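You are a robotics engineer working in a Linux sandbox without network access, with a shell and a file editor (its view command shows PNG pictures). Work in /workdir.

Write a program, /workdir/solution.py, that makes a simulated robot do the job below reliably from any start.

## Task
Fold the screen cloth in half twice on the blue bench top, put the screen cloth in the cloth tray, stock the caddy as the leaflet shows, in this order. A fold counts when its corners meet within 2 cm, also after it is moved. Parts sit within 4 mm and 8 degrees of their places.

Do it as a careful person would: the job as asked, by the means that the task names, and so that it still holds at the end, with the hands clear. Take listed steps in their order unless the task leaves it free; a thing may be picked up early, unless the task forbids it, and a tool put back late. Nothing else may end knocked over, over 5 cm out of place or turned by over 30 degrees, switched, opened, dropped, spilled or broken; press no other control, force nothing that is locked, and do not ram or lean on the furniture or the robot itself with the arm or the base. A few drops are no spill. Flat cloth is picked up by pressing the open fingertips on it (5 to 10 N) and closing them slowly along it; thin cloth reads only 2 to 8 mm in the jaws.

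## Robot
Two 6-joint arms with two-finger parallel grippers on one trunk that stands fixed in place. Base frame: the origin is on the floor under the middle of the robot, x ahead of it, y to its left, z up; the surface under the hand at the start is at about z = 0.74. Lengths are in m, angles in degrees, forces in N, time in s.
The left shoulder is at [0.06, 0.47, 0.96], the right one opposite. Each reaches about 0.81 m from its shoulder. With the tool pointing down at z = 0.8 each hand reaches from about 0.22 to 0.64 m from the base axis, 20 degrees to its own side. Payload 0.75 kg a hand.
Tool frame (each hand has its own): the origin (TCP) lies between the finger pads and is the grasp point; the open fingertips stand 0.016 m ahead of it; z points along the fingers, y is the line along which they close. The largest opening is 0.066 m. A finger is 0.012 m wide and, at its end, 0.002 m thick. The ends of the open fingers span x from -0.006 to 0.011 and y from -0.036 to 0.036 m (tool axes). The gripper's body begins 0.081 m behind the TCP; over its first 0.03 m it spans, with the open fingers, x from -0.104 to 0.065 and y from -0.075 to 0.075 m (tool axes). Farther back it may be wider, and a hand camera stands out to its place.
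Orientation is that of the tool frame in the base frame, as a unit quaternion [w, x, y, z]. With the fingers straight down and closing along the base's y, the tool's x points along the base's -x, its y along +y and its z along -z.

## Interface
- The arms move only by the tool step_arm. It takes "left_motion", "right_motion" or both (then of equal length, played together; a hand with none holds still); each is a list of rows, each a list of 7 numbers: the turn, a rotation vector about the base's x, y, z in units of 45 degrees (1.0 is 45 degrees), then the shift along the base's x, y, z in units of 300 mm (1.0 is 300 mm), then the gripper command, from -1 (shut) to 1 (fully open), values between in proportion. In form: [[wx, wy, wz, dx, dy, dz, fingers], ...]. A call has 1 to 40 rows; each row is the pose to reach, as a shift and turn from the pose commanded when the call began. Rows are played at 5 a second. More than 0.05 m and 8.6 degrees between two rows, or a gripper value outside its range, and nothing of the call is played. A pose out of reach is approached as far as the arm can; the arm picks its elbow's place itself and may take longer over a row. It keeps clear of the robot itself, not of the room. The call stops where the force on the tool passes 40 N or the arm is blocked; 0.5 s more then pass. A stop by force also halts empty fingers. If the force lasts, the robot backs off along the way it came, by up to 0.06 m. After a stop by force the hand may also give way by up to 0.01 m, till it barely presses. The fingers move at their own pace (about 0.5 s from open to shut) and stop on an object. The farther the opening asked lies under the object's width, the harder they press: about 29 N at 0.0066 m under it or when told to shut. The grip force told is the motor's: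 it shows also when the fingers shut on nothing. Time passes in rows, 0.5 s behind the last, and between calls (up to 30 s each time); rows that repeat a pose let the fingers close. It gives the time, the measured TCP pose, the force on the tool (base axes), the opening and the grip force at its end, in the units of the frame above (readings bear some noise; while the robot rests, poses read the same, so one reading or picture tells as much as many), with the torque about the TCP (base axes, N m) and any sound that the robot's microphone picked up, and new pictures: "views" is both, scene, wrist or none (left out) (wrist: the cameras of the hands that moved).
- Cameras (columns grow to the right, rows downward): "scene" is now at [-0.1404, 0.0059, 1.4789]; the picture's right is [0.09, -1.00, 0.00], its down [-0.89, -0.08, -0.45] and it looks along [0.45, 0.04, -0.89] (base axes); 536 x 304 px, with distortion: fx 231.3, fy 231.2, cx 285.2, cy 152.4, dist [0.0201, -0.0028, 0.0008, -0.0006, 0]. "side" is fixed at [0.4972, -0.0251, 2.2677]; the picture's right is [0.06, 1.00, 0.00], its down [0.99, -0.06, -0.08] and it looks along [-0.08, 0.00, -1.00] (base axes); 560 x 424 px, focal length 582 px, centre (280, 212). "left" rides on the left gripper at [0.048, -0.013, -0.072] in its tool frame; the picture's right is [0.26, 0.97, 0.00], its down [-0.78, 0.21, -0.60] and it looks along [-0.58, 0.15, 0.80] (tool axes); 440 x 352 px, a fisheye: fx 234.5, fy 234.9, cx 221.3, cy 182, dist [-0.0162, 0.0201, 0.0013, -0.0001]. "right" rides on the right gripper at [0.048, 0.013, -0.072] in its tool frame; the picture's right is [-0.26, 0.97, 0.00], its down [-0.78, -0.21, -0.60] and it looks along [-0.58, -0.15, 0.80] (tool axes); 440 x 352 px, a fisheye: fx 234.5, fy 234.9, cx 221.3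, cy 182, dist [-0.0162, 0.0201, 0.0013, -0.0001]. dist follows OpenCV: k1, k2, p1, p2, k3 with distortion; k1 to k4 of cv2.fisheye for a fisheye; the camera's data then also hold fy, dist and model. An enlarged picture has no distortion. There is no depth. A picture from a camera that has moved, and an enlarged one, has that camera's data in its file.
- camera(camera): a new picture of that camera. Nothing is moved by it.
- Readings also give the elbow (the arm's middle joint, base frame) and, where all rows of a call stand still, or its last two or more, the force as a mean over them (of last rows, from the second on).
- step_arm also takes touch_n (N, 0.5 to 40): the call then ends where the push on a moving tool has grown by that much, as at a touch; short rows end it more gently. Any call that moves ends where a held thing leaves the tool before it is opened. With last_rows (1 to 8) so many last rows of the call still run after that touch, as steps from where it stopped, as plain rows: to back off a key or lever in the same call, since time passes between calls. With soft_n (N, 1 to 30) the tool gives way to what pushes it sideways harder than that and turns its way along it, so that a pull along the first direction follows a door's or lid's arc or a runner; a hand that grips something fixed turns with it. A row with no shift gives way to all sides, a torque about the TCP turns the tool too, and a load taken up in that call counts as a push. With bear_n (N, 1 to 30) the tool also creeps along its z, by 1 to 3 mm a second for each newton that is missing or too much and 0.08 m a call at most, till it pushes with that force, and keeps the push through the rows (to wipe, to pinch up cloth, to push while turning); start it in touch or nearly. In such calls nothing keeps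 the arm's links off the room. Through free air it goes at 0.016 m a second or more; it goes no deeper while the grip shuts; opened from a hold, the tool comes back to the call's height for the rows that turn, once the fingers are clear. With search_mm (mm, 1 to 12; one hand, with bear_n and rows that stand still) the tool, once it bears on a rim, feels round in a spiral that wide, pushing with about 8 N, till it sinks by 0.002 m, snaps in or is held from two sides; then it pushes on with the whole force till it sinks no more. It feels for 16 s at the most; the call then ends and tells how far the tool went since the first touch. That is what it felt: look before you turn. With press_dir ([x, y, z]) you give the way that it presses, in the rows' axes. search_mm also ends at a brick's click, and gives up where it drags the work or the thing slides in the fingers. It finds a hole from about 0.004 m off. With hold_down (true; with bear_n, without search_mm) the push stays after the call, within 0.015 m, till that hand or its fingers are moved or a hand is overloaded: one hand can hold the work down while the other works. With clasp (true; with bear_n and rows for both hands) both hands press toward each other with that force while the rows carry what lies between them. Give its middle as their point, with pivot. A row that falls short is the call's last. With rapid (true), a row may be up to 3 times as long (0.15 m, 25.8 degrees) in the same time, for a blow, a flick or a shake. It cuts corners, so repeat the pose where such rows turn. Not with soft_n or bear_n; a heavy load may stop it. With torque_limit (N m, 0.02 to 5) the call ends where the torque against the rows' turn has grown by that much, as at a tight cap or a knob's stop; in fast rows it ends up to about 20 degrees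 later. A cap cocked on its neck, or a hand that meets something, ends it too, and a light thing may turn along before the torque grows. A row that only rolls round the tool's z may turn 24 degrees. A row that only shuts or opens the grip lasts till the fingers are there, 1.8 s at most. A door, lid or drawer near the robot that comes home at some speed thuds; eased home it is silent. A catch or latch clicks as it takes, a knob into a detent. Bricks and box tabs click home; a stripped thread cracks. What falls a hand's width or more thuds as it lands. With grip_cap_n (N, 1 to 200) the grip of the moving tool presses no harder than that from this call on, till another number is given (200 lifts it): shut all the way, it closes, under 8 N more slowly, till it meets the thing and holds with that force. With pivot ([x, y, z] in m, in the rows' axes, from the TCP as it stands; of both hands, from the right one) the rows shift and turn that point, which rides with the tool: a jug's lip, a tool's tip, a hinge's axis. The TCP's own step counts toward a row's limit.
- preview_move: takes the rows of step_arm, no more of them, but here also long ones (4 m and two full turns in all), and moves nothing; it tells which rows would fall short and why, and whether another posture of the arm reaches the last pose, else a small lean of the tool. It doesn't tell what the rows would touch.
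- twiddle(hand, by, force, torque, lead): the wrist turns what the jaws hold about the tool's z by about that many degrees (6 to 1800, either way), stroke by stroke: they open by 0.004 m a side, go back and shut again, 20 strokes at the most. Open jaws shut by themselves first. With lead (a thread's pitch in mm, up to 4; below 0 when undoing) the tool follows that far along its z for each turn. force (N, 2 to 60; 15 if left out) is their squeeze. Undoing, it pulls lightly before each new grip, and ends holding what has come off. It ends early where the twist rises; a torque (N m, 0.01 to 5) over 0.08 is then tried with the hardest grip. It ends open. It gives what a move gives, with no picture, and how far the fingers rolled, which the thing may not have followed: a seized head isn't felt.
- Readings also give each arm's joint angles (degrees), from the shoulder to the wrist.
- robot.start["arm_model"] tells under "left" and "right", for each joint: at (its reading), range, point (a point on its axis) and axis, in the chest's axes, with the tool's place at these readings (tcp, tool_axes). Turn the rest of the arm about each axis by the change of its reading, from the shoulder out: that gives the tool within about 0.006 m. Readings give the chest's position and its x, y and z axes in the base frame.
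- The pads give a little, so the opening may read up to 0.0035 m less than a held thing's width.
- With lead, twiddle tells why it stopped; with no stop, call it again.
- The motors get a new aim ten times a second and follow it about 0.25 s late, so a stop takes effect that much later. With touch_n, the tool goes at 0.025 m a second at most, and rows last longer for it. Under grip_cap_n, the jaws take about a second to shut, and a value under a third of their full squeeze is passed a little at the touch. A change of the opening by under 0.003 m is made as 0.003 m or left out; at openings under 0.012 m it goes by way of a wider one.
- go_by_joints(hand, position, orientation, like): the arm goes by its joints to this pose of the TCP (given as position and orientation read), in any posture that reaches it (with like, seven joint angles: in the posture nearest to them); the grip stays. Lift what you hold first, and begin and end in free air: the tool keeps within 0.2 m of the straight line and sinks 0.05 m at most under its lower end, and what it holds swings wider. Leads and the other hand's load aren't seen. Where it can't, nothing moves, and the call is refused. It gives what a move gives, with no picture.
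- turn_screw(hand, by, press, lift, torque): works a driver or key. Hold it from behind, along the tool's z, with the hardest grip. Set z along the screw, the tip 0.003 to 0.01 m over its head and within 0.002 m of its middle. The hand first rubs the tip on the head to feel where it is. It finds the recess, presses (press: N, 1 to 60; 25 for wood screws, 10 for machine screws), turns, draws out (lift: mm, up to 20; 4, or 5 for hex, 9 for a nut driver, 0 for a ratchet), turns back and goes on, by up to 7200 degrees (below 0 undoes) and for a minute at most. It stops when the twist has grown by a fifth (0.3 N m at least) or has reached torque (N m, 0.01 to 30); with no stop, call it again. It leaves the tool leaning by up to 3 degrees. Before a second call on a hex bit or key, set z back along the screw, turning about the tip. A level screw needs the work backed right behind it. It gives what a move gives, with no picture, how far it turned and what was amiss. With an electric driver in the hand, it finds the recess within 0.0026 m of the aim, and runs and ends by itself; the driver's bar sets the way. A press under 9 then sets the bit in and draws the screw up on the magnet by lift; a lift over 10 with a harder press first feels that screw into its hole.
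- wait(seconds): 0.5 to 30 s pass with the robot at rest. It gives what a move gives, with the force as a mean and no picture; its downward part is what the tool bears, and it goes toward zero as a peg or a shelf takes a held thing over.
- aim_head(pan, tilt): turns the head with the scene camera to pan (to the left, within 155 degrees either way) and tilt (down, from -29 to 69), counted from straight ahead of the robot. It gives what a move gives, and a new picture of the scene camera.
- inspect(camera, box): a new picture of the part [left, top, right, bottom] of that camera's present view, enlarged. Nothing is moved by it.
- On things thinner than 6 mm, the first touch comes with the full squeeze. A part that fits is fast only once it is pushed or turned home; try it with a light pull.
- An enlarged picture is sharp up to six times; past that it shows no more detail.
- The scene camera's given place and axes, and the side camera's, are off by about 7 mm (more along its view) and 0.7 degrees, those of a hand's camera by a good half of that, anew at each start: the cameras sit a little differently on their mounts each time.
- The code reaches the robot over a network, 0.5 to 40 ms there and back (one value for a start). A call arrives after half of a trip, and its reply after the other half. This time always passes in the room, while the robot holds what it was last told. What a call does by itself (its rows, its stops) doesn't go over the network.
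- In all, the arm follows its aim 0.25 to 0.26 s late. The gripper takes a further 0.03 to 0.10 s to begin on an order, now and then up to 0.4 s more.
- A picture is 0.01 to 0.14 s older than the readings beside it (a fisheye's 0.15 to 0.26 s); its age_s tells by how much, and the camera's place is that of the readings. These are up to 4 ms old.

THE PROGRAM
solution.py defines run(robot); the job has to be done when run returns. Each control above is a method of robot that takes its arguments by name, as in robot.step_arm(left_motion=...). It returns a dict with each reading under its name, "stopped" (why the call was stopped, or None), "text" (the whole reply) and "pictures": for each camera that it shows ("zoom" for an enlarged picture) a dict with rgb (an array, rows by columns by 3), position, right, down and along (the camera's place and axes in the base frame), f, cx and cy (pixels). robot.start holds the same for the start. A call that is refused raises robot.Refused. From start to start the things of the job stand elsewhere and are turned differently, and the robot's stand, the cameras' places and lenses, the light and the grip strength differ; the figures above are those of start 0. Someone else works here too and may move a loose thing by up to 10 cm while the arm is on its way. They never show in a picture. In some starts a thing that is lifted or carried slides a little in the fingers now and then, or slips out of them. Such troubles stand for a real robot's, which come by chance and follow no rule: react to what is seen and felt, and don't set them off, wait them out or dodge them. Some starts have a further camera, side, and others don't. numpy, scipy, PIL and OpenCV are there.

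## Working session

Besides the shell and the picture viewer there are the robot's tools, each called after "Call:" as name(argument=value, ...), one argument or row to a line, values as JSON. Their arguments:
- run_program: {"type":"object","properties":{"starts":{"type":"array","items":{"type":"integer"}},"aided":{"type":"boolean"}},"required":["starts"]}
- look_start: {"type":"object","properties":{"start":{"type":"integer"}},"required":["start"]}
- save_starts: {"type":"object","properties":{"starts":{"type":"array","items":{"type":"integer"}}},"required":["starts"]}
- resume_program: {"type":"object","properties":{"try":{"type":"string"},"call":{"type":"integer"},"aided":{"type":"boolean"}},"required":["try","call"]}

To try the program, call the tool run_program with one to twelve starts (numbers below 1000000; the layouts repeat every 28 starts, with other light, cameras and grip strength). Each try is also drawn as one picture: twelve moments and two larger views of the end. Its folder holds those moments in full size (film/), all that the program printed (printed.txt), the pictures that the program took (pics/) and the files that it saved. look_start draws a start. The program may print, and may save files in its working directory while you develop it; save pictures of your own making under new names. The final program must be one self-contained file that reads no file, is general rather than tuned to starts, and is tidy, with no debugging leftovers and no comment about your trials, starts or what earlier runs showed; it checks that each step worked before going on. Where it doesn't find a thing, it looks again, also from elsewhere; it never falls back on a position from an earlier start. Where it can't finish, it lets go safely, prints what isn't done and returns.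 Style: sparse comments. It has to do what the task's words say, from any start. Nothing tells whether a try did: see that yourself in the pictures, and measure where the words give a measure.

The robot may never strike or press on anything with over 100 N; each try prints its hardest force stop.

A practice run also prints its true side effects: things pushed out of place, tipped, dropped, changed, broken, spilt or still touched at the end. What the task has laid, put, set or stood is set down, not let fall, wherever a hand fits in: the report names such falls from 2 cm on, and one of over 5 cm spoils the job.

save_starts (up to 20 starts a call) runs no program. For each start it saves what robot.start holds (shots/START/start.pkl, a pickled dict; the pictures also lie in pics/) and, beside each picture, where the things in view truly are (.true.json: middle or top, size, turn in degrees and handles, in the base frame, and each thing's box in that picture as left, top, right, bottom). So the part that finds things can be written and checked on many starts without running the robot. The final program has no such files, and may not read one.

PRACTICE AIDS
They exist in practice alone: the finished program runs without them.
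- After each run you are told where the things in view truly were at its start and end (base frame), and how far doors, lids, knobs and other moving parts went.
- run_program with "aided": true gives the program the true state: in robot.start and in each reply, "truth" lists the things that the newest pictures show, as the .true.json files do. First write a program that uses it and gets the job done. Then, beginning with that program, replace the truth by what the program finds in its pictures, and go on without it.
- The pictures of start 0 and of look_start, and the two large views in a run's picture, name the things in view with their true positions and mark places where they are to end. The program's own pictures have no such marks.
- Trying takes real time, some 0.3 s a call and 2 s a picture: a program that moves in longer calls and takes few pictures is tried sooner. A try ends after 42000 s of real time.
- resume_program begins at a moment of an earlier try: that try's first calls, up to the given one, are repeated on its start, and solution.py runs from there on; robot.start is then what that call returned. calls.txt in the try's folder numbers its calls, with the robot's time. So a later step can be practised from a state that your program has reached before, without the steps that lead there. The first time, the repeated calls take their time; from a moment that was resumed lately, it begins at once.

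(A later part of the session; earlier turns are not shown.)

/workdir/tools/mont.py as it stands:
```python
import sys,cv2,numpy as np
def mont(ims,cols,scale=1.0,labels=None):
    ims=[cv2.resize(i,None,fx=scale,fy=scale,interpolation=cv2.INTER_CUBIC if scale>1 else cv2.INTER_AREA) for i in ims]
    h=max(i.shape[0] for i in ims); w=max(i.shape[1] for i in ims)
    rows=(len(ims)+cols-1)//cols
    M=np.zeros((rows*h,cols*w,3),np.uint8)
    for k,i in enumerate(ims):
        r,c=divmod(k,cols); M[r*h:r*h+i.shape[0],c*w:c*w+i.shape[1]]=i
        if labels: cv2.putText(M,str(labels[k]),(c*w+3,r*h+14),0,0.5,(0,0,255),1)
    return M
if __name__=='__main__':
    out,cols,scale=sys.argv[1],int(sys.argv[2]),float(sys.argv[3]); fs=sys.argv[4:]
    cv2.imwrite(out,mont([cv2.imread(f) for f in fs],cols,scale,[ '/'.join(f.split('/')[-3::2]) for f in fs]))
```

```bash
cd /workdir && wc -l src/*.py
```

```text
  170 src/a_base.py
  284 src/b_rig.py
   53 src/c_room.py
  119 src/c_see.py
  250 src/c_things.py
  186 src/d_bench.py
  221 src/e_parts.py
  551 src/f_cloth.py
   51 src/g_run.py
 1885 total
```

```bash
cd /workdir && python3 tools/mont.py /tmp/m.png 3 1.2 runs/311_start600/s_085r.png runs/311_start600/s_095r.png runs/311_start600/s_142r.png runs/311_start553/s_151r.png runs/311_start548/s_087r.png runs/311_start599/s_087r.png; cat src/f_cloth.py
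```

```text
HALF = CLOTH_SIDE / 2
EASY_REACH = 0.582
SPAN = CLOTH_SIDE - 0.036
LAYING = np.array([[0.112, 0.175], [0.106, 0.150], [0.08, 0.125], [-0.005, 0.068], [-0.045, 0.036], [-0.06, 0.03]])
CREEP = 0.00013  # A pressed hand slides outward, by this much for each degree of incline.
TRAY_FLOOR = 0.004
SWEEP = 0.035
U, V = np.eye(2)


def tip_of(pose):
    return pose[:3] + axes(pose) @ [PAD_X, 0, TIP]


def incline(pose):
    return np.degrees(np.arccos(-axes(pose)[2, 2]))


def fingers_at(arm, xy, z, heading, tilt=0.0, lean=0.0, level=0.0):
    """The pose with the fingertips at a point, z over the bench; lean tips the wrist leftward.

    For more reach it is tilted by up to level degrees more, then inclined toward the shoulder.
    """
    inward = -toward(arm.outward(xy))
    way = -np.sign(inward @ toward(heading))
    for more in np.arange(0, 60, 1.5):
        R = axes([0, 0, 0, heading, tilt + way * min(more, level), 0])
        R = turn(at(left_of(inward) * np.radians(max(0, more - level)), 0)) @ turn(at(toward(heading) * -np.radians(lean), 0)) @ R
        tcp = at(xy, BENCH + z + 0.005 * abs(R[2, 0])) - R @ [PAD_X, 0, TIP]
        if norm(tcp - R[:, 2] * arm.hand_length - arm.shoulder) < EASY_REACH:
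            break
    return pose_of(tcp, R)


def hanging(rig, frame, t, z, span=SPAN):
    """Both hands at the ends of the cloth's middle line, which runs along u."""
    return {hand: fingers_at(rig.arms[hand], frame.xy(side * span / 2, t), z, frame.angle + 90 + 90 * side,
                             level=45 if z < 0.04 and frame.angle > 45 else 18 * (side > 0)) for hand, side in zip(HANDS, (1, -1))}


def closed_corner(rig, frame, s, t, z):
    return fingers_at(rig.arms["right"], frame.xy(s, t), z, frame.angle, lean=-26)


def open_corner(rig, frame, s, t, z, lean=0.0):
    return fingers_at(rig.arms["left"], frame.xy(s, t), z, frame.angle - 90, 22, lean, 18)


def across(rig, frame, s, t, z, lean=0.0):
    return fingers_at(rig.arms["left"], frame.xy(s, t), z, frame.angle + 90, 0, -lean, 35)


def overhead(rig, frame, s, t, z):
    """The left hand over a point, with its camera on one of the packet's open sides."""
    arm, xy = rig.arms["left"], frame.xy(s, t)
    return fingers_at(arm, xy, z, min(frame.angle - np.array([90, 180]), key=lambda heading: abs(wrap(heading - arm.outward(xy)))))


def together(rig, stations, gaps=None, **options):
    return rig.move({hand: [station[hand] for station in stations] for hand in stations[0]}, gaps, **options)


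def strip_work(rig, frame):
    """The hands' poses in making a strip and folding it: hand, opening, the incline that does no harm, poses."""
    lays = [hanging(rig, frame, t, z) for t, z in LAYING[[1, -1]]]
    return (("left", 0.04, 30, [lay["left"] for lay in lays]), ("right", 0.01, 36, [lay["right"] for lay in lays]),
            ("right", 0.02, 36, [closed_corner(rig, frame, s, -0.06, z) for s, z in ((-0.132, 0.014), (-0.08, 0.06), (0.05, 0.06))]),
            ("right", 0.05, 36, [closed_corner(rig, frame, 0.102, -0.074, 0.037)]),
            ("left", 0.04, 26, [open_corner(rig, frame, s, 0.056, z) for s, z in ((-0.133, 0), (-0.08, 0.06), (0.13, 0))]),
            ("left", 0.04, 10, [across(rig, frame, s, t, 0) for s, t in ((0.15, 0.06), (0.02, 0.01))]))


def strip_points(frame, open_edge=0.075):
    return at(frame.xy(*block([-HALF, -0.08, 0], [HALF, open_edge, 0], 0.02)[:, :2].T), CLOTH_Z)


def strip_merit(rig, frame, solids, edge):
    """The least clearance of cloth and hands, less a toll for long reaches."""
    outline = strip_points(frame)
    room = [clearance(outline, solids) + 0.012, outline[:, 0].min() - edge + 0.015]
    if min(room) < 0.005:
        return min(room) - 1
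    toll, work = 0.3 * max(0, -clearance(strip_points(frame, LAYING[0, 0] + 0.02), solids)), strip_work(rig, frame)
    for hand, gap, harmless, poses in work:
        points = swept(hand, poses, gap)
        room += [clearance(points, solids), 5 * (clearance(points, [TRUNK]) - 0.01)]
        toll += max(0, max(map(incline, poses)) - harmless) ** 2 * 3e-5 + max(0, max(map(rig.arms[hand].stretch, poses)) - EASY_REACH)
    return min(*room, 0.02) - toll - 4e-5 * work[0][3][-1][5] ** 2


def plan_strip(rig, near, solids, edge):
    def merit(place):
        return strip_merit(rig, Frame(place[:2], place[2]), solids, edge)
    places = block([0.4, near[1] - 0.06, 0], [0.49, near[1] + 0.09, 0], 0.03)
    found = [max((place + [0, 0, angle] for place in places), key=merit) for angle in (0, 15)]
    for step in (0.015, 0.008, 0.004):
        changes = block([-1] * 3, [1] * 3, 1) * [step, step, 400 * step]
        found = [max(place + changes, key=merit) for place in found]
    best = max(found, key=merit)
    return Frame(best[:2], best[2]), merit(best)


def middle_line(corners):
    """The line to fold along, u pointing to the left, and its length."""
    left, right = corners[:2].mean(0), corners[2:].mean(0)
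    return Frame((left + right) / 2 - 0.001 * left_of(unit(left - right)), bearing(left - right)), norm(left - right)


def slide_caddy(rig, bench, needed, pin):
    """Takes the caddy by the web between two holes and draws it off the needed points, while the left hand pins the cloth."""
    def room(shift):
        caddy = caddy_at(bench.caddy + [*shift, 0])
        return min([clearance(needed, [caddy])] + [caddy.distance(foot) - part.radius + 0.01 for part, foot in bench.parts.items()])
    if bench.caddy_drawn:
        raise Failed("the cloth is caught under the caddy")
    arm, shift = rig.arms["right"], max(0.025 * toward(np.arange(0, 360, 15)), key=room)
    web = min(bench.caddy[:2] + spun([[-0.088, -0.002], [0.087, -0.002]], bench.caddy[2]), key=lambda xy: norm(needed[:, :2] - xy).min())
    heading = min(bench.caddy[2] + np.array([0, 180]), key=lambda heading: abs(wrap(heading - arm.outward(web))))
    start, end = (fingers_at(arm, xy, CADDY_TOP - BENCH - 0.011, heading) for xy in (web, web + shift))
    go(rig, {"left": raised(pin, 0.12)}, {"left": 0.04})
    touch_down(rig, {"left": pin}, 0.04, 14)
    travel(rig, start, TRAVEL, {"right": 0.06})
    if rig.move({"right": [raised(start, 0.025), start]}, pace=0.01):
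        rig.grip({"right": 0.0}, rows=3, rest=2, grip_cap_n=GRIP)
        note("web", rig.gap("right") * 1000, shift * 1000)
        rig.move({"right": [raised(start, 0.012), raised(end, 0.012)]}, pace=0.004)
        note("slid", (rig.pose("right") - end)[:3] * 1000, rig.reading["right_force"], rig.reading["left_force"])
        note("look", "right")
        rig.move({"right": raised(end, -0.001)}, pace=0.004)
    bench.caddy_drawn = True
    release(rig, 0.055)
    park(rig, "left")
    bench.survey()


def make_room(rig, bench, corners):
    """Plans where the strip will lie; None if things stood in the way and had to be set aside."""
    line, length = middle_line(corners)
    pinch = swept("right", [hanging(rig, line, 0, z, length - 0.036)["right"] for z in (0, 0.03, 0.06)], 0.04)
    spread = at(line.xy(*block([-HALF, -HALF, 0], [HALF, HALF, 0], 0.005)[:, :2].T), CLOTH_Z)
    if clearance(np.vstack([pinch, spread]), [caddy_at(bench.caddy)]) < 0.003:
        return slide_caddy(rig, bench, np.vstack([pinch, spread]), hanging(rig, line, 0, 0.001, length - 0.08)["left"])
    blocking = [part for part, foot in bench.parts.items() if clearance(pinch, part.solids(foot)) < 0.009]
    backdrop = [Backdrop(rig.whole)]
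    frame, merit = plan_strip(rig, line.origin, bench.solids(blocking) + backdrop, bench.edge)
    if merit < 0.0065:
        frame, merit = plan_strip(rig, line.origin, bench.solids(PARTS) + backdrop, bench.edge)
    needed = np.vstack([pinch, strip_points(frame)] + [swept(hand, poses, gap) for hand, gap, _, poses in strip_work(rig, frame)])
    blocking = [part for part, foot in bench.parts.items() if clearance(needed, part.solids(foot)) < 0.004 or part in blocking]
    note("plan", frame.origin * 1000, frame.angle, merit * 1000, [part.name for part in blocking])
    for part in blocking:
        Errand(bench, part).persist(Errand.set_aside, np.vstack([needed, spread]))
    return None if blocking else frame


def rim_in(view, frame, ground=blue, height=0.0):
    points, normals = rim_on_bench(view, *cloth_rim(view, ground), CLOTH_Z + height)
    return frame.local(points), spun(normals, -frame.angle)


def edge_near(rim, place, out, width=0.025):
    """How far the rim that faces the way out lies beyond a place; None if it is not seen."""
    points, normals = rim
    beyond, aside = (points - place) @ out, cross2(points - place, np.array(out))
    good = (normals @ out > 0.75) & (np.abs(aside) < width) & (np.abs(beyond) < 0.05)
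    return np.median(beyond[good]) if good.sum() > 5 else None


def corner_near(rim, place, along):
    """The open corner near a place, at the end of the cloth that faces the way along; None if it is not seen."""
    corner = np.array(place, float)
    for _ in range(2):
        end, side = edge_near(rim, corner - 0.022 * V, along, 0.018), edge_near(rim, corner - 0.025 * along, V, 0.02)
        corner += (end or 0) * along + (side or 0) * V
    return None if end is None or side is None else corner


def touch_down(rig, poses, gap, force):
    go(rig, {hand: [raised(pose, 0.028), raised(pose, 0.008)] for hand, pose in poses.items()}, dict.fromkeys(poses, gap), pace=0.008)
    return rig.press(poses, force)


def pinch_line(rig, line, length, gap=0.04, force=8, slack=0.01):
    """Pinches the cloth near both ends of a line and lifts it a little; gives the span to carry it by."""
    poses, empty = hanging(rig, line, 0, 0.001, length - 0.036), HANDS
    for hand, pose in poses.items():
        pose[:2] -= CREEP * incline(pose) * toward(rig.arms[hand].outward(pose))
    for _ in range(4):
        touch_down(rig, {hand: poses[hand] for hand in empty}, gap, force)
        note("down", *[line.local(tip_of(rig.pose(hand))) * 1000 - [side * (length - 0.036) * 500, 0] for hand, side in zip(HANDS, (1, -1))])
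        for hand in empty:
            for rows in (6, 2, 1):
                if rig.gap(hand) > gap / 2:
                    rig.press({hand: poses[hand]}, force - 1)
                if rig.grip({hand: 0.0}, rows=rows, rest=2, grip_cap_n=20):
                    break
        note("pinch", [rig.gap(hand) for hand in HANDS], *[line.local(tip_of(rig.pose(hand))) * 1000 - [side * (length - 0.036) * 500, 0] for hand, side in zip(HANDS, (1, -1))], poses["right"][4], (tip_of(rig.pose("right"))[2] - BENCH) * 1000)
        if min(map(rig.gap, HANDS)) > 0.001:
            span = norm(tip_of(rig.pose("left")) - tip_of(rig.pose("right"))) - slack
            together(rig, [hanging(rig, line, 0, z, span + less) for z, less in ((0.005, 0.4 * slack), (0.012, 0), (0.025, 0))], pace=0.008)
            if min(map(rig.gap, HANDS)) > 0.001:
                return span
            together(rig, [hanging(rig, line, 0, 0.005, span + slack)], pace=0.008)
        empty = [hand for hand in HANDS if rig.gap(hand) <= 0.001]
        go(rig, {hand: raised(poses[hand], 0.02) for hand in empty}, dict.fromkeys(empty, gap), pace=0.008, grip_cap_n=200)
    raise Failed("the cloth could not be pinched")


def take_cloth(rig, bench):
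    """Gets hold of the spread cloth by its middle line; gives that line, the span and the place for the strip."""
    for _ in range(5):
        scene = see_cloth(rig)
        frame = make_room(rig, bench, corners_in(rig, scene))
        if frame is None:
            park(rig, "right")
            continue
        line, length = middle_line(corners_in(rig, scene))
        together(rig, [hanging(rig, line, 0, 0.16, CLOTH_SIDE)], dict.fromkeys(HANDS, 0.04), rest=2)
        if not has_moved(rig, scene, rig.zoom(around(line.origin, 0.25))):
            for hand in HANDS:
                match_rim(rig, rig.wrist(hand), scene)
            line, length = middle_line(corners_in(rig, scene))
            together(rig, [hanging(rig, line, 0, z, length - 0.036) for z in (0.12, 0.035)], pace=0.02)
            if not has_moved(rig, scene, rig.zoom(around(line.origin, 0.25))):
                return line, pinch_line(rig, line, length), frame
        park(rig, *HANDS)
        bench.see_tray()
        bench.survey()
        park(rig, "right")
    raise Failed("the cloth does not stay in its place")


def lay_strip(rig, line, span, frame):
    """Lets the cloth hang in half, turns it and lays it down; the right hand keeps its hold."""
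    top, over = LAYING[0, 1], Frame(frame.xy(0, LAYING[0, 0]), frame.angle)
    together(rig, [hanging(rig, line, 0, z, span) for z in (0.045, 0.1, top)], pace=0.015)
    together(rig, [hanging(rig, between(line, over, k), 0, top, span) for k in np.linspace(0.125, 1, 8)], pace=0.02, rest=6)
    note("hang", over)
    stations = [hanging(rig, frame, t, z, span) for t, z in LAYING[1:]]
    t, z = LAYING[-1]
    stations[-1]["right"] = closed_corner(rig, frame, -span / 2, t, z)
    together(rig, stations, pace=0.012)
    note("laid", [rig.gap(hand) for hand in HANDS])
    rig.grip({"left": 0.03}, rows=2, rest=1, grip_cap_n=200)
    rig.move({"left": raised(rig.pose("left"), 0.04), "right": closed_corner(rig, frame, -span / 2, t, 0.013)}, pace=0.008)
    go(rig, {"left": [hanging(rig, frame, 0.12, 0.15, 0.2)["left"], open_corner(rig, frame, -0.07, 0.17, 0.16)]})


def close_by(rig, way, gap, shift, roll=0.0, lead=0.0, force=20, till=0.0, head_start=0.0):
    """Closes the left hand while it moves along way, so that its rear finger pushes the cloth's edge."""
    steps = [[0, 0, 0, *at(way * head_start * part, 0), gap] for part in (0.5, 1, 1) if head_start]
    for part in np.r_[np.linspace(0.1, 1, 10), 1, 1]:
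        tip, ahead = at(-left_of(way), 0) * roll * part, head_start + shift * part + lead * min(1, 3 * part)
        steps.append([*tip, *(at(way * ahead, 0) + np.cross(np.radians(tip), TIP * UP)), gap + (till - gap) * part])
    if not rig.push({"left": steps}, grip_cap_n=force):
        rig.grip({"left": till}, rest=2)


def straddle(rig, frame, posture, edge, t, out, gap, lean, force, outside=0.005):
    """Sets the left hand down with one finger on the cloth and the other just beyond its end, which faces out along u."""
    s = edge + out * (outside - gap / 2)
    for _ in range(3):
        touch_down(rig, {"left": posture(rig, frame, s, t, 0.002, out * lean)}, gap, force)
        rig.grip({"left": gap}, rest=1)
        pose = rig.pose("left")
        finger = max((frame.local(pose[:3] + axes(pose) @ [0.008, side * rig.gap("left") / 2, TIP]) for side in (-1, 1)), key=lambda at_: out * at_[0])
        beyond = edge_near(rim_in(rig.wrist("left"), frame), finger, out * U, 0.02)
        note("land", (finger - [edge, t]) * 1000, beyond and beyond * 1000, (tip_of(pose)[2] - BENCH) * 1000, pose[5])
        if beyond is None or abs(beyond + outside) < 0.0055:
            break
        s += out * (beyond + outside)
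        rig.move({"left": raised(pose, 0.025)}, pace=0.012)


def see_near_corner(rig, frame, corner):
< truncated lines 278-283 >
...default=-0.007 * V)
    note("near", corner * 1000, float(lower[1] * 1000))
    return corner, np.clip(0.0097 - lower[1], 0.0135, 0.02)


def pinch_open_corner(rig, frame, end, t, gap, loose=0.013, light=0.005):
    """Pinches both layers at the strip's near end with the left hand, and lifts them; gives the place of the hold.

    The grip is light at first, since a firm one on the bench draws the top layer askew.
    """
    slant = Frame(frame.xy(end, t), frame.angle + 5)
    straddle(rig, slant, open_corner, 0.0, 0.0, -1, gap, 2.7, 8)
    close_by(rig, slant.u, gap, (gap - loose) / 2 - 0.002, till=loose, head_start=0.006)
    note("cloth", frame, "f1", rig.gap("left") * 1000)
    pose = raised(rig.pose("left"), 0.003)
    rig.move({"left": pose}, pace=0.002)
    rig.move({"left": pose + [*0.004 * frame.u, 0, 0, 0, 0]}, {"left": light}, pace=0.002, rest=5, grip_cap_n=4)
    note("closed", rig.gap("left") * 1000)
    if rig.gap("left") > 0.0083:
        rig.grip({"left": light}, rest=3, grip_cap_n=20)
        note("firm", rig.gap("left") * 1000)
    if rig.gap("left") > 0.0083:
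        rig.grip({"left": rig.gap("left") + 0.006}, rest=1)
        rig.grip({"left": 0.0}, rest=2, grip_cap_n=200)
        note("again", rig.gap("left") * 1000)
    s = frame.local(tip_of(rig.pose("left")))[0] - 0.005
    for _ in range(3):
        if rig.move({"left": open_corner(rig, frame, s + 0.014, t, 0.028)}, pace=0.01):
            break
    rig.grip({"left": 0.0}, rest=4, grip_cap_n=20)
    note("lifted", rig.gap("left") * 1000)
    return np.array([s, t])


def at_corners(rig, frame, holds, z):
    return {"left": open_corner(rig, frame, *holds[0], z), "right": closed_corner(rig, frame, *holds[1], z)}


def raise_end(rig, frame, corner):
    """Raises the strip's near end by both corners; gives the open corner and the places of the two holds as they lay."""
    held = np.array([frame.local(tip_of(rig.pose("right")))[0], LAYING[-1, 0]])
    corner, inset = see_near_corner(rig, frame, corner)
    for gap in (0.04, 0.04, 0.042, 0.04, 0.038, 0.042):
        hold = pinch_open_corner(rig, frame, *corner - inset * V, gap)
        holds = np.array([hold, held + 0.003 * V])
        if 0.0015 < rig.gap("left") < 0.009:
            low, high = (at_corners(rig, frame, holds + s * U, z) for s, z in ((0.014, 0.03), (0.05, 0.06)))
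            together(rig, [low, high], pace=0.01, rest=2)
            view, bared = rig.wrist("left"), corner + block([0.04, -0.05, 0], [0.06, -0.025, 0], 0.003)[:, :2]
            left_lying = sample(yellow(view.rgb).astype(np.float32), view.pixel(at(frame.xy(*bared.T), CLOTH_Z))).mean()
            note("cloth", frame, "take", rig.gap("left") * 1000, float(left_lying))
            if left_lying < 0.4:
                return corner, holds
            together(rig, [low], pace=0.01)
        rig.move({"left": open_corner(rig, frame, *hold + 0.003 * U, 0.008), "right": closed_corner(rig, frame, *held, 0.013)}, pace=0.008)
        rig.move({"left": open_corner(rig, frame, *hold - 0.012 * U, 0.008)}, {"left": gap}, pace=0.004, grip_cap_n=200)
        note("cloth", frame, "f1", 0.0)
        corner, _ = see_near_corner(rig, frame, corner)
    raise Failed("the strip's end could not be pinched")


def clings(view):
    """Whether a hand camera shows cloth right beside one of the open pads."""
    (p, R), cloth = view.tool, yellow(view.rgb).astype(np.float32)
    beside = block([PAD_X, view.gap / 2 - 0.005, 0.002], [PAD_X, view.gap / 2 - 0.002, 0.01], 0.001)
    note("cling", *[float(sample(cloth, view.pixel(p + beside * [1, side, 1] @ R.T)).mean()) for side in (-1, 1)])
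    return any(sample(cloth, view.pixel(p + beside * [1, side, 1] @ R.T)).mean() > 0.5 for side in (-1, 1))


def free_right_hand(rig, frame):
    """Opens it and draws it off the cloth. Cloth that clings to a pad lets go after a light squeeze while it is slack."""
    s, t = frame.local(tip_of(rig.pose("right")))
    rig.move({"right": closed_corner(rig, frame, s, t, 0.028)}, {"right": 0.01}, pace=0.006, grip_cap_n=200)
    for force in (3, 3, 10, 3, 200, 3):
        go(rig, {"right": closed_corner(rig, frame, s, t - 0.012, 0.038)}, {"right": 0.05}, pace=0.006)
        go(rig, {"right": closed_corner(rig, frame, s + 0.012, t - 0.012, 0.065)}, pace=0.012, rest=2)
        if not clings(rig.wrist("right")):
            return
        go(rig, {"right": closed_corner(rig, frame, s + 0.008, t - 0.004, 0.048)}, {"right": 0.024}, pace=0.006)
        for squeeze in (200, force):
            rig.grip({"right": 0.004 * (squeeze != force)}, rest=2, grip_cap_n=squeeze)
            rig.grip({"right": 0.03}, rest=2, grip_cap_n=200)
            note("look", "right")
    raise Failed("the cloth clings to the right hand")


def let_flap_go(rig, frame):
    """The right hand lets go while the left still holds; then the left unrolls the hem."""
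    free_right_hand(rig, frame)
    s, t = frame.local(tip_of(rig.pose("left")))
    for ahead, z, pace in ((0.015, 0.012, 0.004), (SWEEP, 0.012, 0.006), (SWEEP + 0.004, 0.055, 0.015)):
        rig.move({"left": open_corner(rig, frame, s + ahead, t, z)}, {"left": 0.03}, pace=pace, grip_cap_n=200)
    go(rig, {"right": [rig.pose("right") + [*-0.02 * frame.v, 0.07, 0, 0, 0], PARK["right"]]})


def fold_strip(rig, frame):
    """Takes the strip's near end by both corners and lays it on the far end; gives the packet's open corner."""
    rim = rim_in(rig.zoom(around(frame.origin, 0.2)), frame)
    near, far = (corner_near(rim, [way * HALF, 0.07], way * U) for way in (-1, 1))
    note("cloth", frame, "f1", near, far, [edge_near(rim, [s, -0.075], -V, 0.03) for s in (-0.05, 0.11)])
    if near is None or far is None:
        raise Failed("the folded strip is not to be seen")
    note("save", "strip", None, frame, near)
    near, holds = raise_end(rig, frame, near)
    length, aside = far[0] - holds[1, 0], far[1] - near[1]
    together(rig, [at_corners(rig, frame, holds + [length - s, aside * share], z)
                   for s, z, share in ((0.19, 0.078, 0.3), (0.153, 0.088, 0.6), (0.115, 0.072, 0.9))], pace=0.012, rest=2)
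    seen = corner_near(rim_in(rig.wrist("left"), frame), far, U)
    note("cloth", frame, "far", far, seen)
    if seen is not None:
        far = seen - [0, max(0, seen[1] - far[1] - 0.003) / 2]
    hem = 0.0315 if rig.gap("left") > 0.0035 else 0.036
    # The right hand stays behind, or its stiff hem would push the flap too far.
    ends = np.c_[far[0] - hem - np.array([0, 0.028]), holds[:, 1] + far[1] - near[1] - 0.002]
    together(rig, [at_corners(rig, frame, ends - s * U, z) for s, z in ((0.046, 0.062), (0.018, 0.034), (0.003, 0.015))], pace=0.012)
    rig.move({"left": open_corner(rig, frame, *ends[0], 0.012)}, pace=0.004)
    note("cloth", frame, "held", frame.local(tip_of(rig.pose("left"))) - far)
    let_flap_go(rig, frame)
    return far


def flatten(rig, frame, floor, corner, sweep=0.0):
    """Presses down a corner that curls up, after a low sweep toward it."""
    def finger(back, height):
        return overhead(rig, frame, *(corner - 0.004 - back * np.array([1, 0.4])), floor + height)
    go(rig, {"left": finger(sweep, 0.05)}, {"left": 0.0})
    go(rig, {"left": [finger(sweep, 0.028), finger(0.9 * sweep, 0.014), finger(0, 0.011)]}, pace=0.006)
    rig.press({"left": finger(0, 0.005)}, 4)
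    go(rig, {"left": raised(rig.pose("left"), 0.04)}, pace=0.012)
    note("cloth", frame, "tap")


def trailing(packet, goal, share):
    """The packet's frame on its way to the goal, drawn crease first, so that its open end follows without skidding."""
    ahead, aside = goal.local(packet.xy(0.074)) - [0.074, 0]
    points = np.array([packet.xy(0.074), packet.xy(0.074 - max(0.06, 0.85 * aside)), goal.xy(0.074 + min(ahead, 0.18)), goal.xy(0.074)])
    while len(points) > 2:
        points = points[:-1] + share * np.diff(points, axis=0)
    way = points[0] - points[1]
    return Frame(points[0] - share * way - 0.074 * unit(way), bearing(way))


def take_packet(rig, packet, gap=0.04, t=0.009):
    """Grips the packet by its last crease; False if it is not there."""
    go(rig, {"left": across(rig, packet, -0.064, t, 0.06)}, {"left": gap}, rest=2)
    rim = rim_in(rig.wrist("left"), packet)
    beyond = edge_near(rim, [-0.072, t], -U, 0.02)
    note("crease", beyond and beyond * 1000)
    if beyond is None or abs(beyond) > 0.025:
        return False
    straddle(rig, packet, across, -0.072 - beyond, t, -1, gap, 5, 5, 0.009)
    note("cloth", packet, "land")
    close_by(rig, packet.u, gap, 0.02, 1, 0.006, 10)
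    return rig.gap("left") > 0.002


def draw_packet(rig, packet, goal):
    """Draws the held packet to the goal and lets it go; gives its frame as far as it got."""
    hold = packet.local(tip_of(rig.pose("left")))
    note("cloth", packet, "hold", hold, rig.gap("left") * 1000)
    frames = [trailing(packet, goal, share) for share in np.linspace(0, 1, 21)]
    gone = np.cumsum(norm(np.diff([f.xy(*hold) for f in frames], axis=0)))
    heights = np.minimum(np.interp(gone, [0, 0.015, 0.04, 0.1, 0.2], [0.008, 0.025, 0.037, 0.046, 0.052]),
                         np.interp(gone[-1] - gone, [0, 0.04, 0.08], [0.021, 0.043, 0.052]))
    poses = [across(rig, f, hold[0] + 0.4 * max(0, z - 0.02), hold[1], z, min(38, 12 + 1200 * way)) for f, way, z in zip(frames[1:], gone, heights)]
    for stretch in (poses[:9], poses[9:]):
        rig.move({"left": stretch}, pace=0.012)
        if rig.gap("left") < 0.001:
            return min(frames, key=lambda frame: norm(frame.xy(*hold) - tip_of(rig.pose("left"))[:2]))
    note("cloth", goal, "down", rig.gap("left") * 1000)
    rig.grip({"left": 0.02}, rows=2, rest=1, grip_cap_n=200)
    go(rig, {"left": [across(rig, goal, hold[0] - s, hold[1], z, 38) for s, z in ((0.022, 0.028), (0.035, 0.07))]}, {"left": 0.036}, pace=0.008)
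    return goal


def put_in_tray(rig, bench, packet):
    """Gives the packet's frame once it is seen to lie in the tray."""
    for _ in range(5):
        park(rig, "left")
        bench.see_tray()
        packet = see_packet(rig, packet)
        if np.abs(bench.tray.local(packet.origin)).max() < 0.04:
            return packet
        go(rig, {"left": across(rig, packet, -0.064, 0.02, 0.15)}, {"left": 0.04}, grip_cap_n=200)
        if take_packet(rig, packet):
            packet = draw_packet(rig, packet, Frame(bench.tray.xy(0, 0.014), bench.tray.angle - 90))
        else:
            rig.grip({"left": 0.04}, rest=1, grip_cap_n=200)
    raise Failed("the folded cloth could not be brought into the tray")


def layer_corners(view, frame, z, corner, depth, step=0.00025):
    """How far the whole cloth reaches near a corner, and its top layer, which ends at the first sharp line.

    A line that lies deeper than depth inside the cloth's end is taken for a ridge.
    """
    places = corner + np.stack(np.meshgrid(*[np.arange(-0.05, 0.03, step)] * 2), -1)
    rgb = sample(view.rgb, view.pixel(at(frame.xy(places[..., 0], places[..., 1]), BENCH + z)))
    light, cloth, sharp = np.log(rgb[..., :2].sum(-1) + 20), grown(grown(yellow(blur(rgb, 2)), -2), 2), 0
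    for angle in range(0, 180, 12):
        a, b = np.moveaxis(spun(np.stack(np.meshgrid(*[np.arange(-14, 15)] * 2), -1), angle), -1, 0)
        kernel = a * np.exp(-a * a / 3.5 - b * b / 72)
        sharp = np.maximum(sharp, np.abs(cv2.filter2D(light - blur(light, 5), -1, 2 * kernel / np.abs(kernel).sum())))
    if cloth.mean() < 0.03:
        return None
    reach = places.sum(-1)
    rim = places[cloth & (reach > reach[cloth].max() - 0.014)].max(0) - 0.001
    plain = (sharp < max(0.025, 3 * np.median(sharp[cloth]))) | (places < rim - [depth, 0.028]).all(-1)
    top = places[grown(largest(grown(cloth & plain, -5)), 5)]
    return rim, top[top.sum(1).argmax()] + 0.0025


def see_corners(rig, frame, floor, corner, depth):
    """The packet's open corner and that of its top layer, seen from outside."""
    for _ in range(3):
        s, t = frame.local(frame.xy(*corner + 0.028) + 0.048 * toward(overhead(rig, frame, *corner, 0)[3]))
        go(rig, {"left": overhead(rig, frame, s, t, floor + 0.062)}, {"left": FULL_GAP}, rest=2)
        view = rig.wrist("left")
        pixels = view.pixel(at(frame.xy(*around(corner - 0.01, 0.04)[:, :2].T), BENCH + floor + 0.014)).clip(0, view.size - 1)
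        found = layer_corners(rig.wrist("left", np.r_[pixels.min(0), pixels.max(0)]), frame, floor + 0.014, corner, depth)
        if found is not None and np.abs(found[0] - corner).max() < 0.022:
            return found
        corner = corner - 0.03 if found is None else found[0]
    raise Failed("the folded cloth's corner is not to be seen")


def draw_top(rig, frame, floor, corner, top):
    """Pinches the top layer alone at its corner and lays that on the others, following them as they slide."""
    def fingers(s, t, z):
        return {"left": across(rig, frame, s, t - 0.022, floor + z, 2)}
    gap = 0.038
    s, t = top[0] + 0.004 - gap / 2, top[1]
    go(rig, fingers(s, t, 0.05), {"left": gap})
    touch_down(rig, fingers(s, t, 0.004), gap, 3)
    close_by(rig, -frame.u, gap, 0.018)
    rig.move(fingers(frame.local(tip_of(rig.pose("left")))[0], t, 0.022), pace=0.005)
    note("cloth", frame, "pinched", rig.gap("left") * 1000)
    for z in (0.02, 0.018, 0.011):
        slid = edge_near(rim_in(rig.wrist("left"), frame, pale if floor else blue, floor + 0.004), corner - 0.036 * V, U, 0.014)
        s, t = corner[0] - 0.031 + (slid or 0), corner[1] - 0.002
        note("cloth", frame, "slid", [-0.003, slid])
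        rig.move(fingers(s, t, z), pace=0.005)
    rig.move(fingers(s + 0.012, t, 0.012), {"left": 0.024}, pace=0.003, grip_cap_n=200)
    together(rig, [fingers(s + 0.022, t, 0.013), fingers(s + 0.022, t, 0.05)], pace=0.006)


def even_up(rig, frame, floor, corner, overhang=None):
    """Lays the top layer's corner flat on the others; gives the open corner and its overhang.

    The third layer may overhang the lower two and hide them; where that is not given, corner tells where they end.
    """
    depth = HALF
    rim, top = see_corners(rig, frame, floor, corner, depth)
    note("cloth", frame, "first", rim, top - rim)
    for sweep, limit, last in ((0, 0.0135 if floor else 0.016, False), (0.03, 0.018, False), (0.03, 0.024, True)):
        flatten(rig, frame, floor, top, sweep)
        rim, top = see_corners(rig, frame, floor, rim, depth)
        if overhang is None:
            overhang = np.clip(rim[0] - corner[0], 0, 0.014)
        goal = rim - [0.7 * overhang, 0.005]
        note("cloth", frame, "seen", rim, top - rim, overhang * 1000, norm(top - goal) * 1000)
        if norm(top - goal) < limit:
            return rim, overhang
        if last:
            raise Failed("the folded cloth's corners do not meet")
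        draw_top(rig, frame, floor, goal, top)
        depth = max(rim[0] - top[0], 0.016) + 0.004
        rim, top = see_corners(rig, frame, floor, rim, depth)
        note("cloth", frame, "drawn", rim, top - rim)
```

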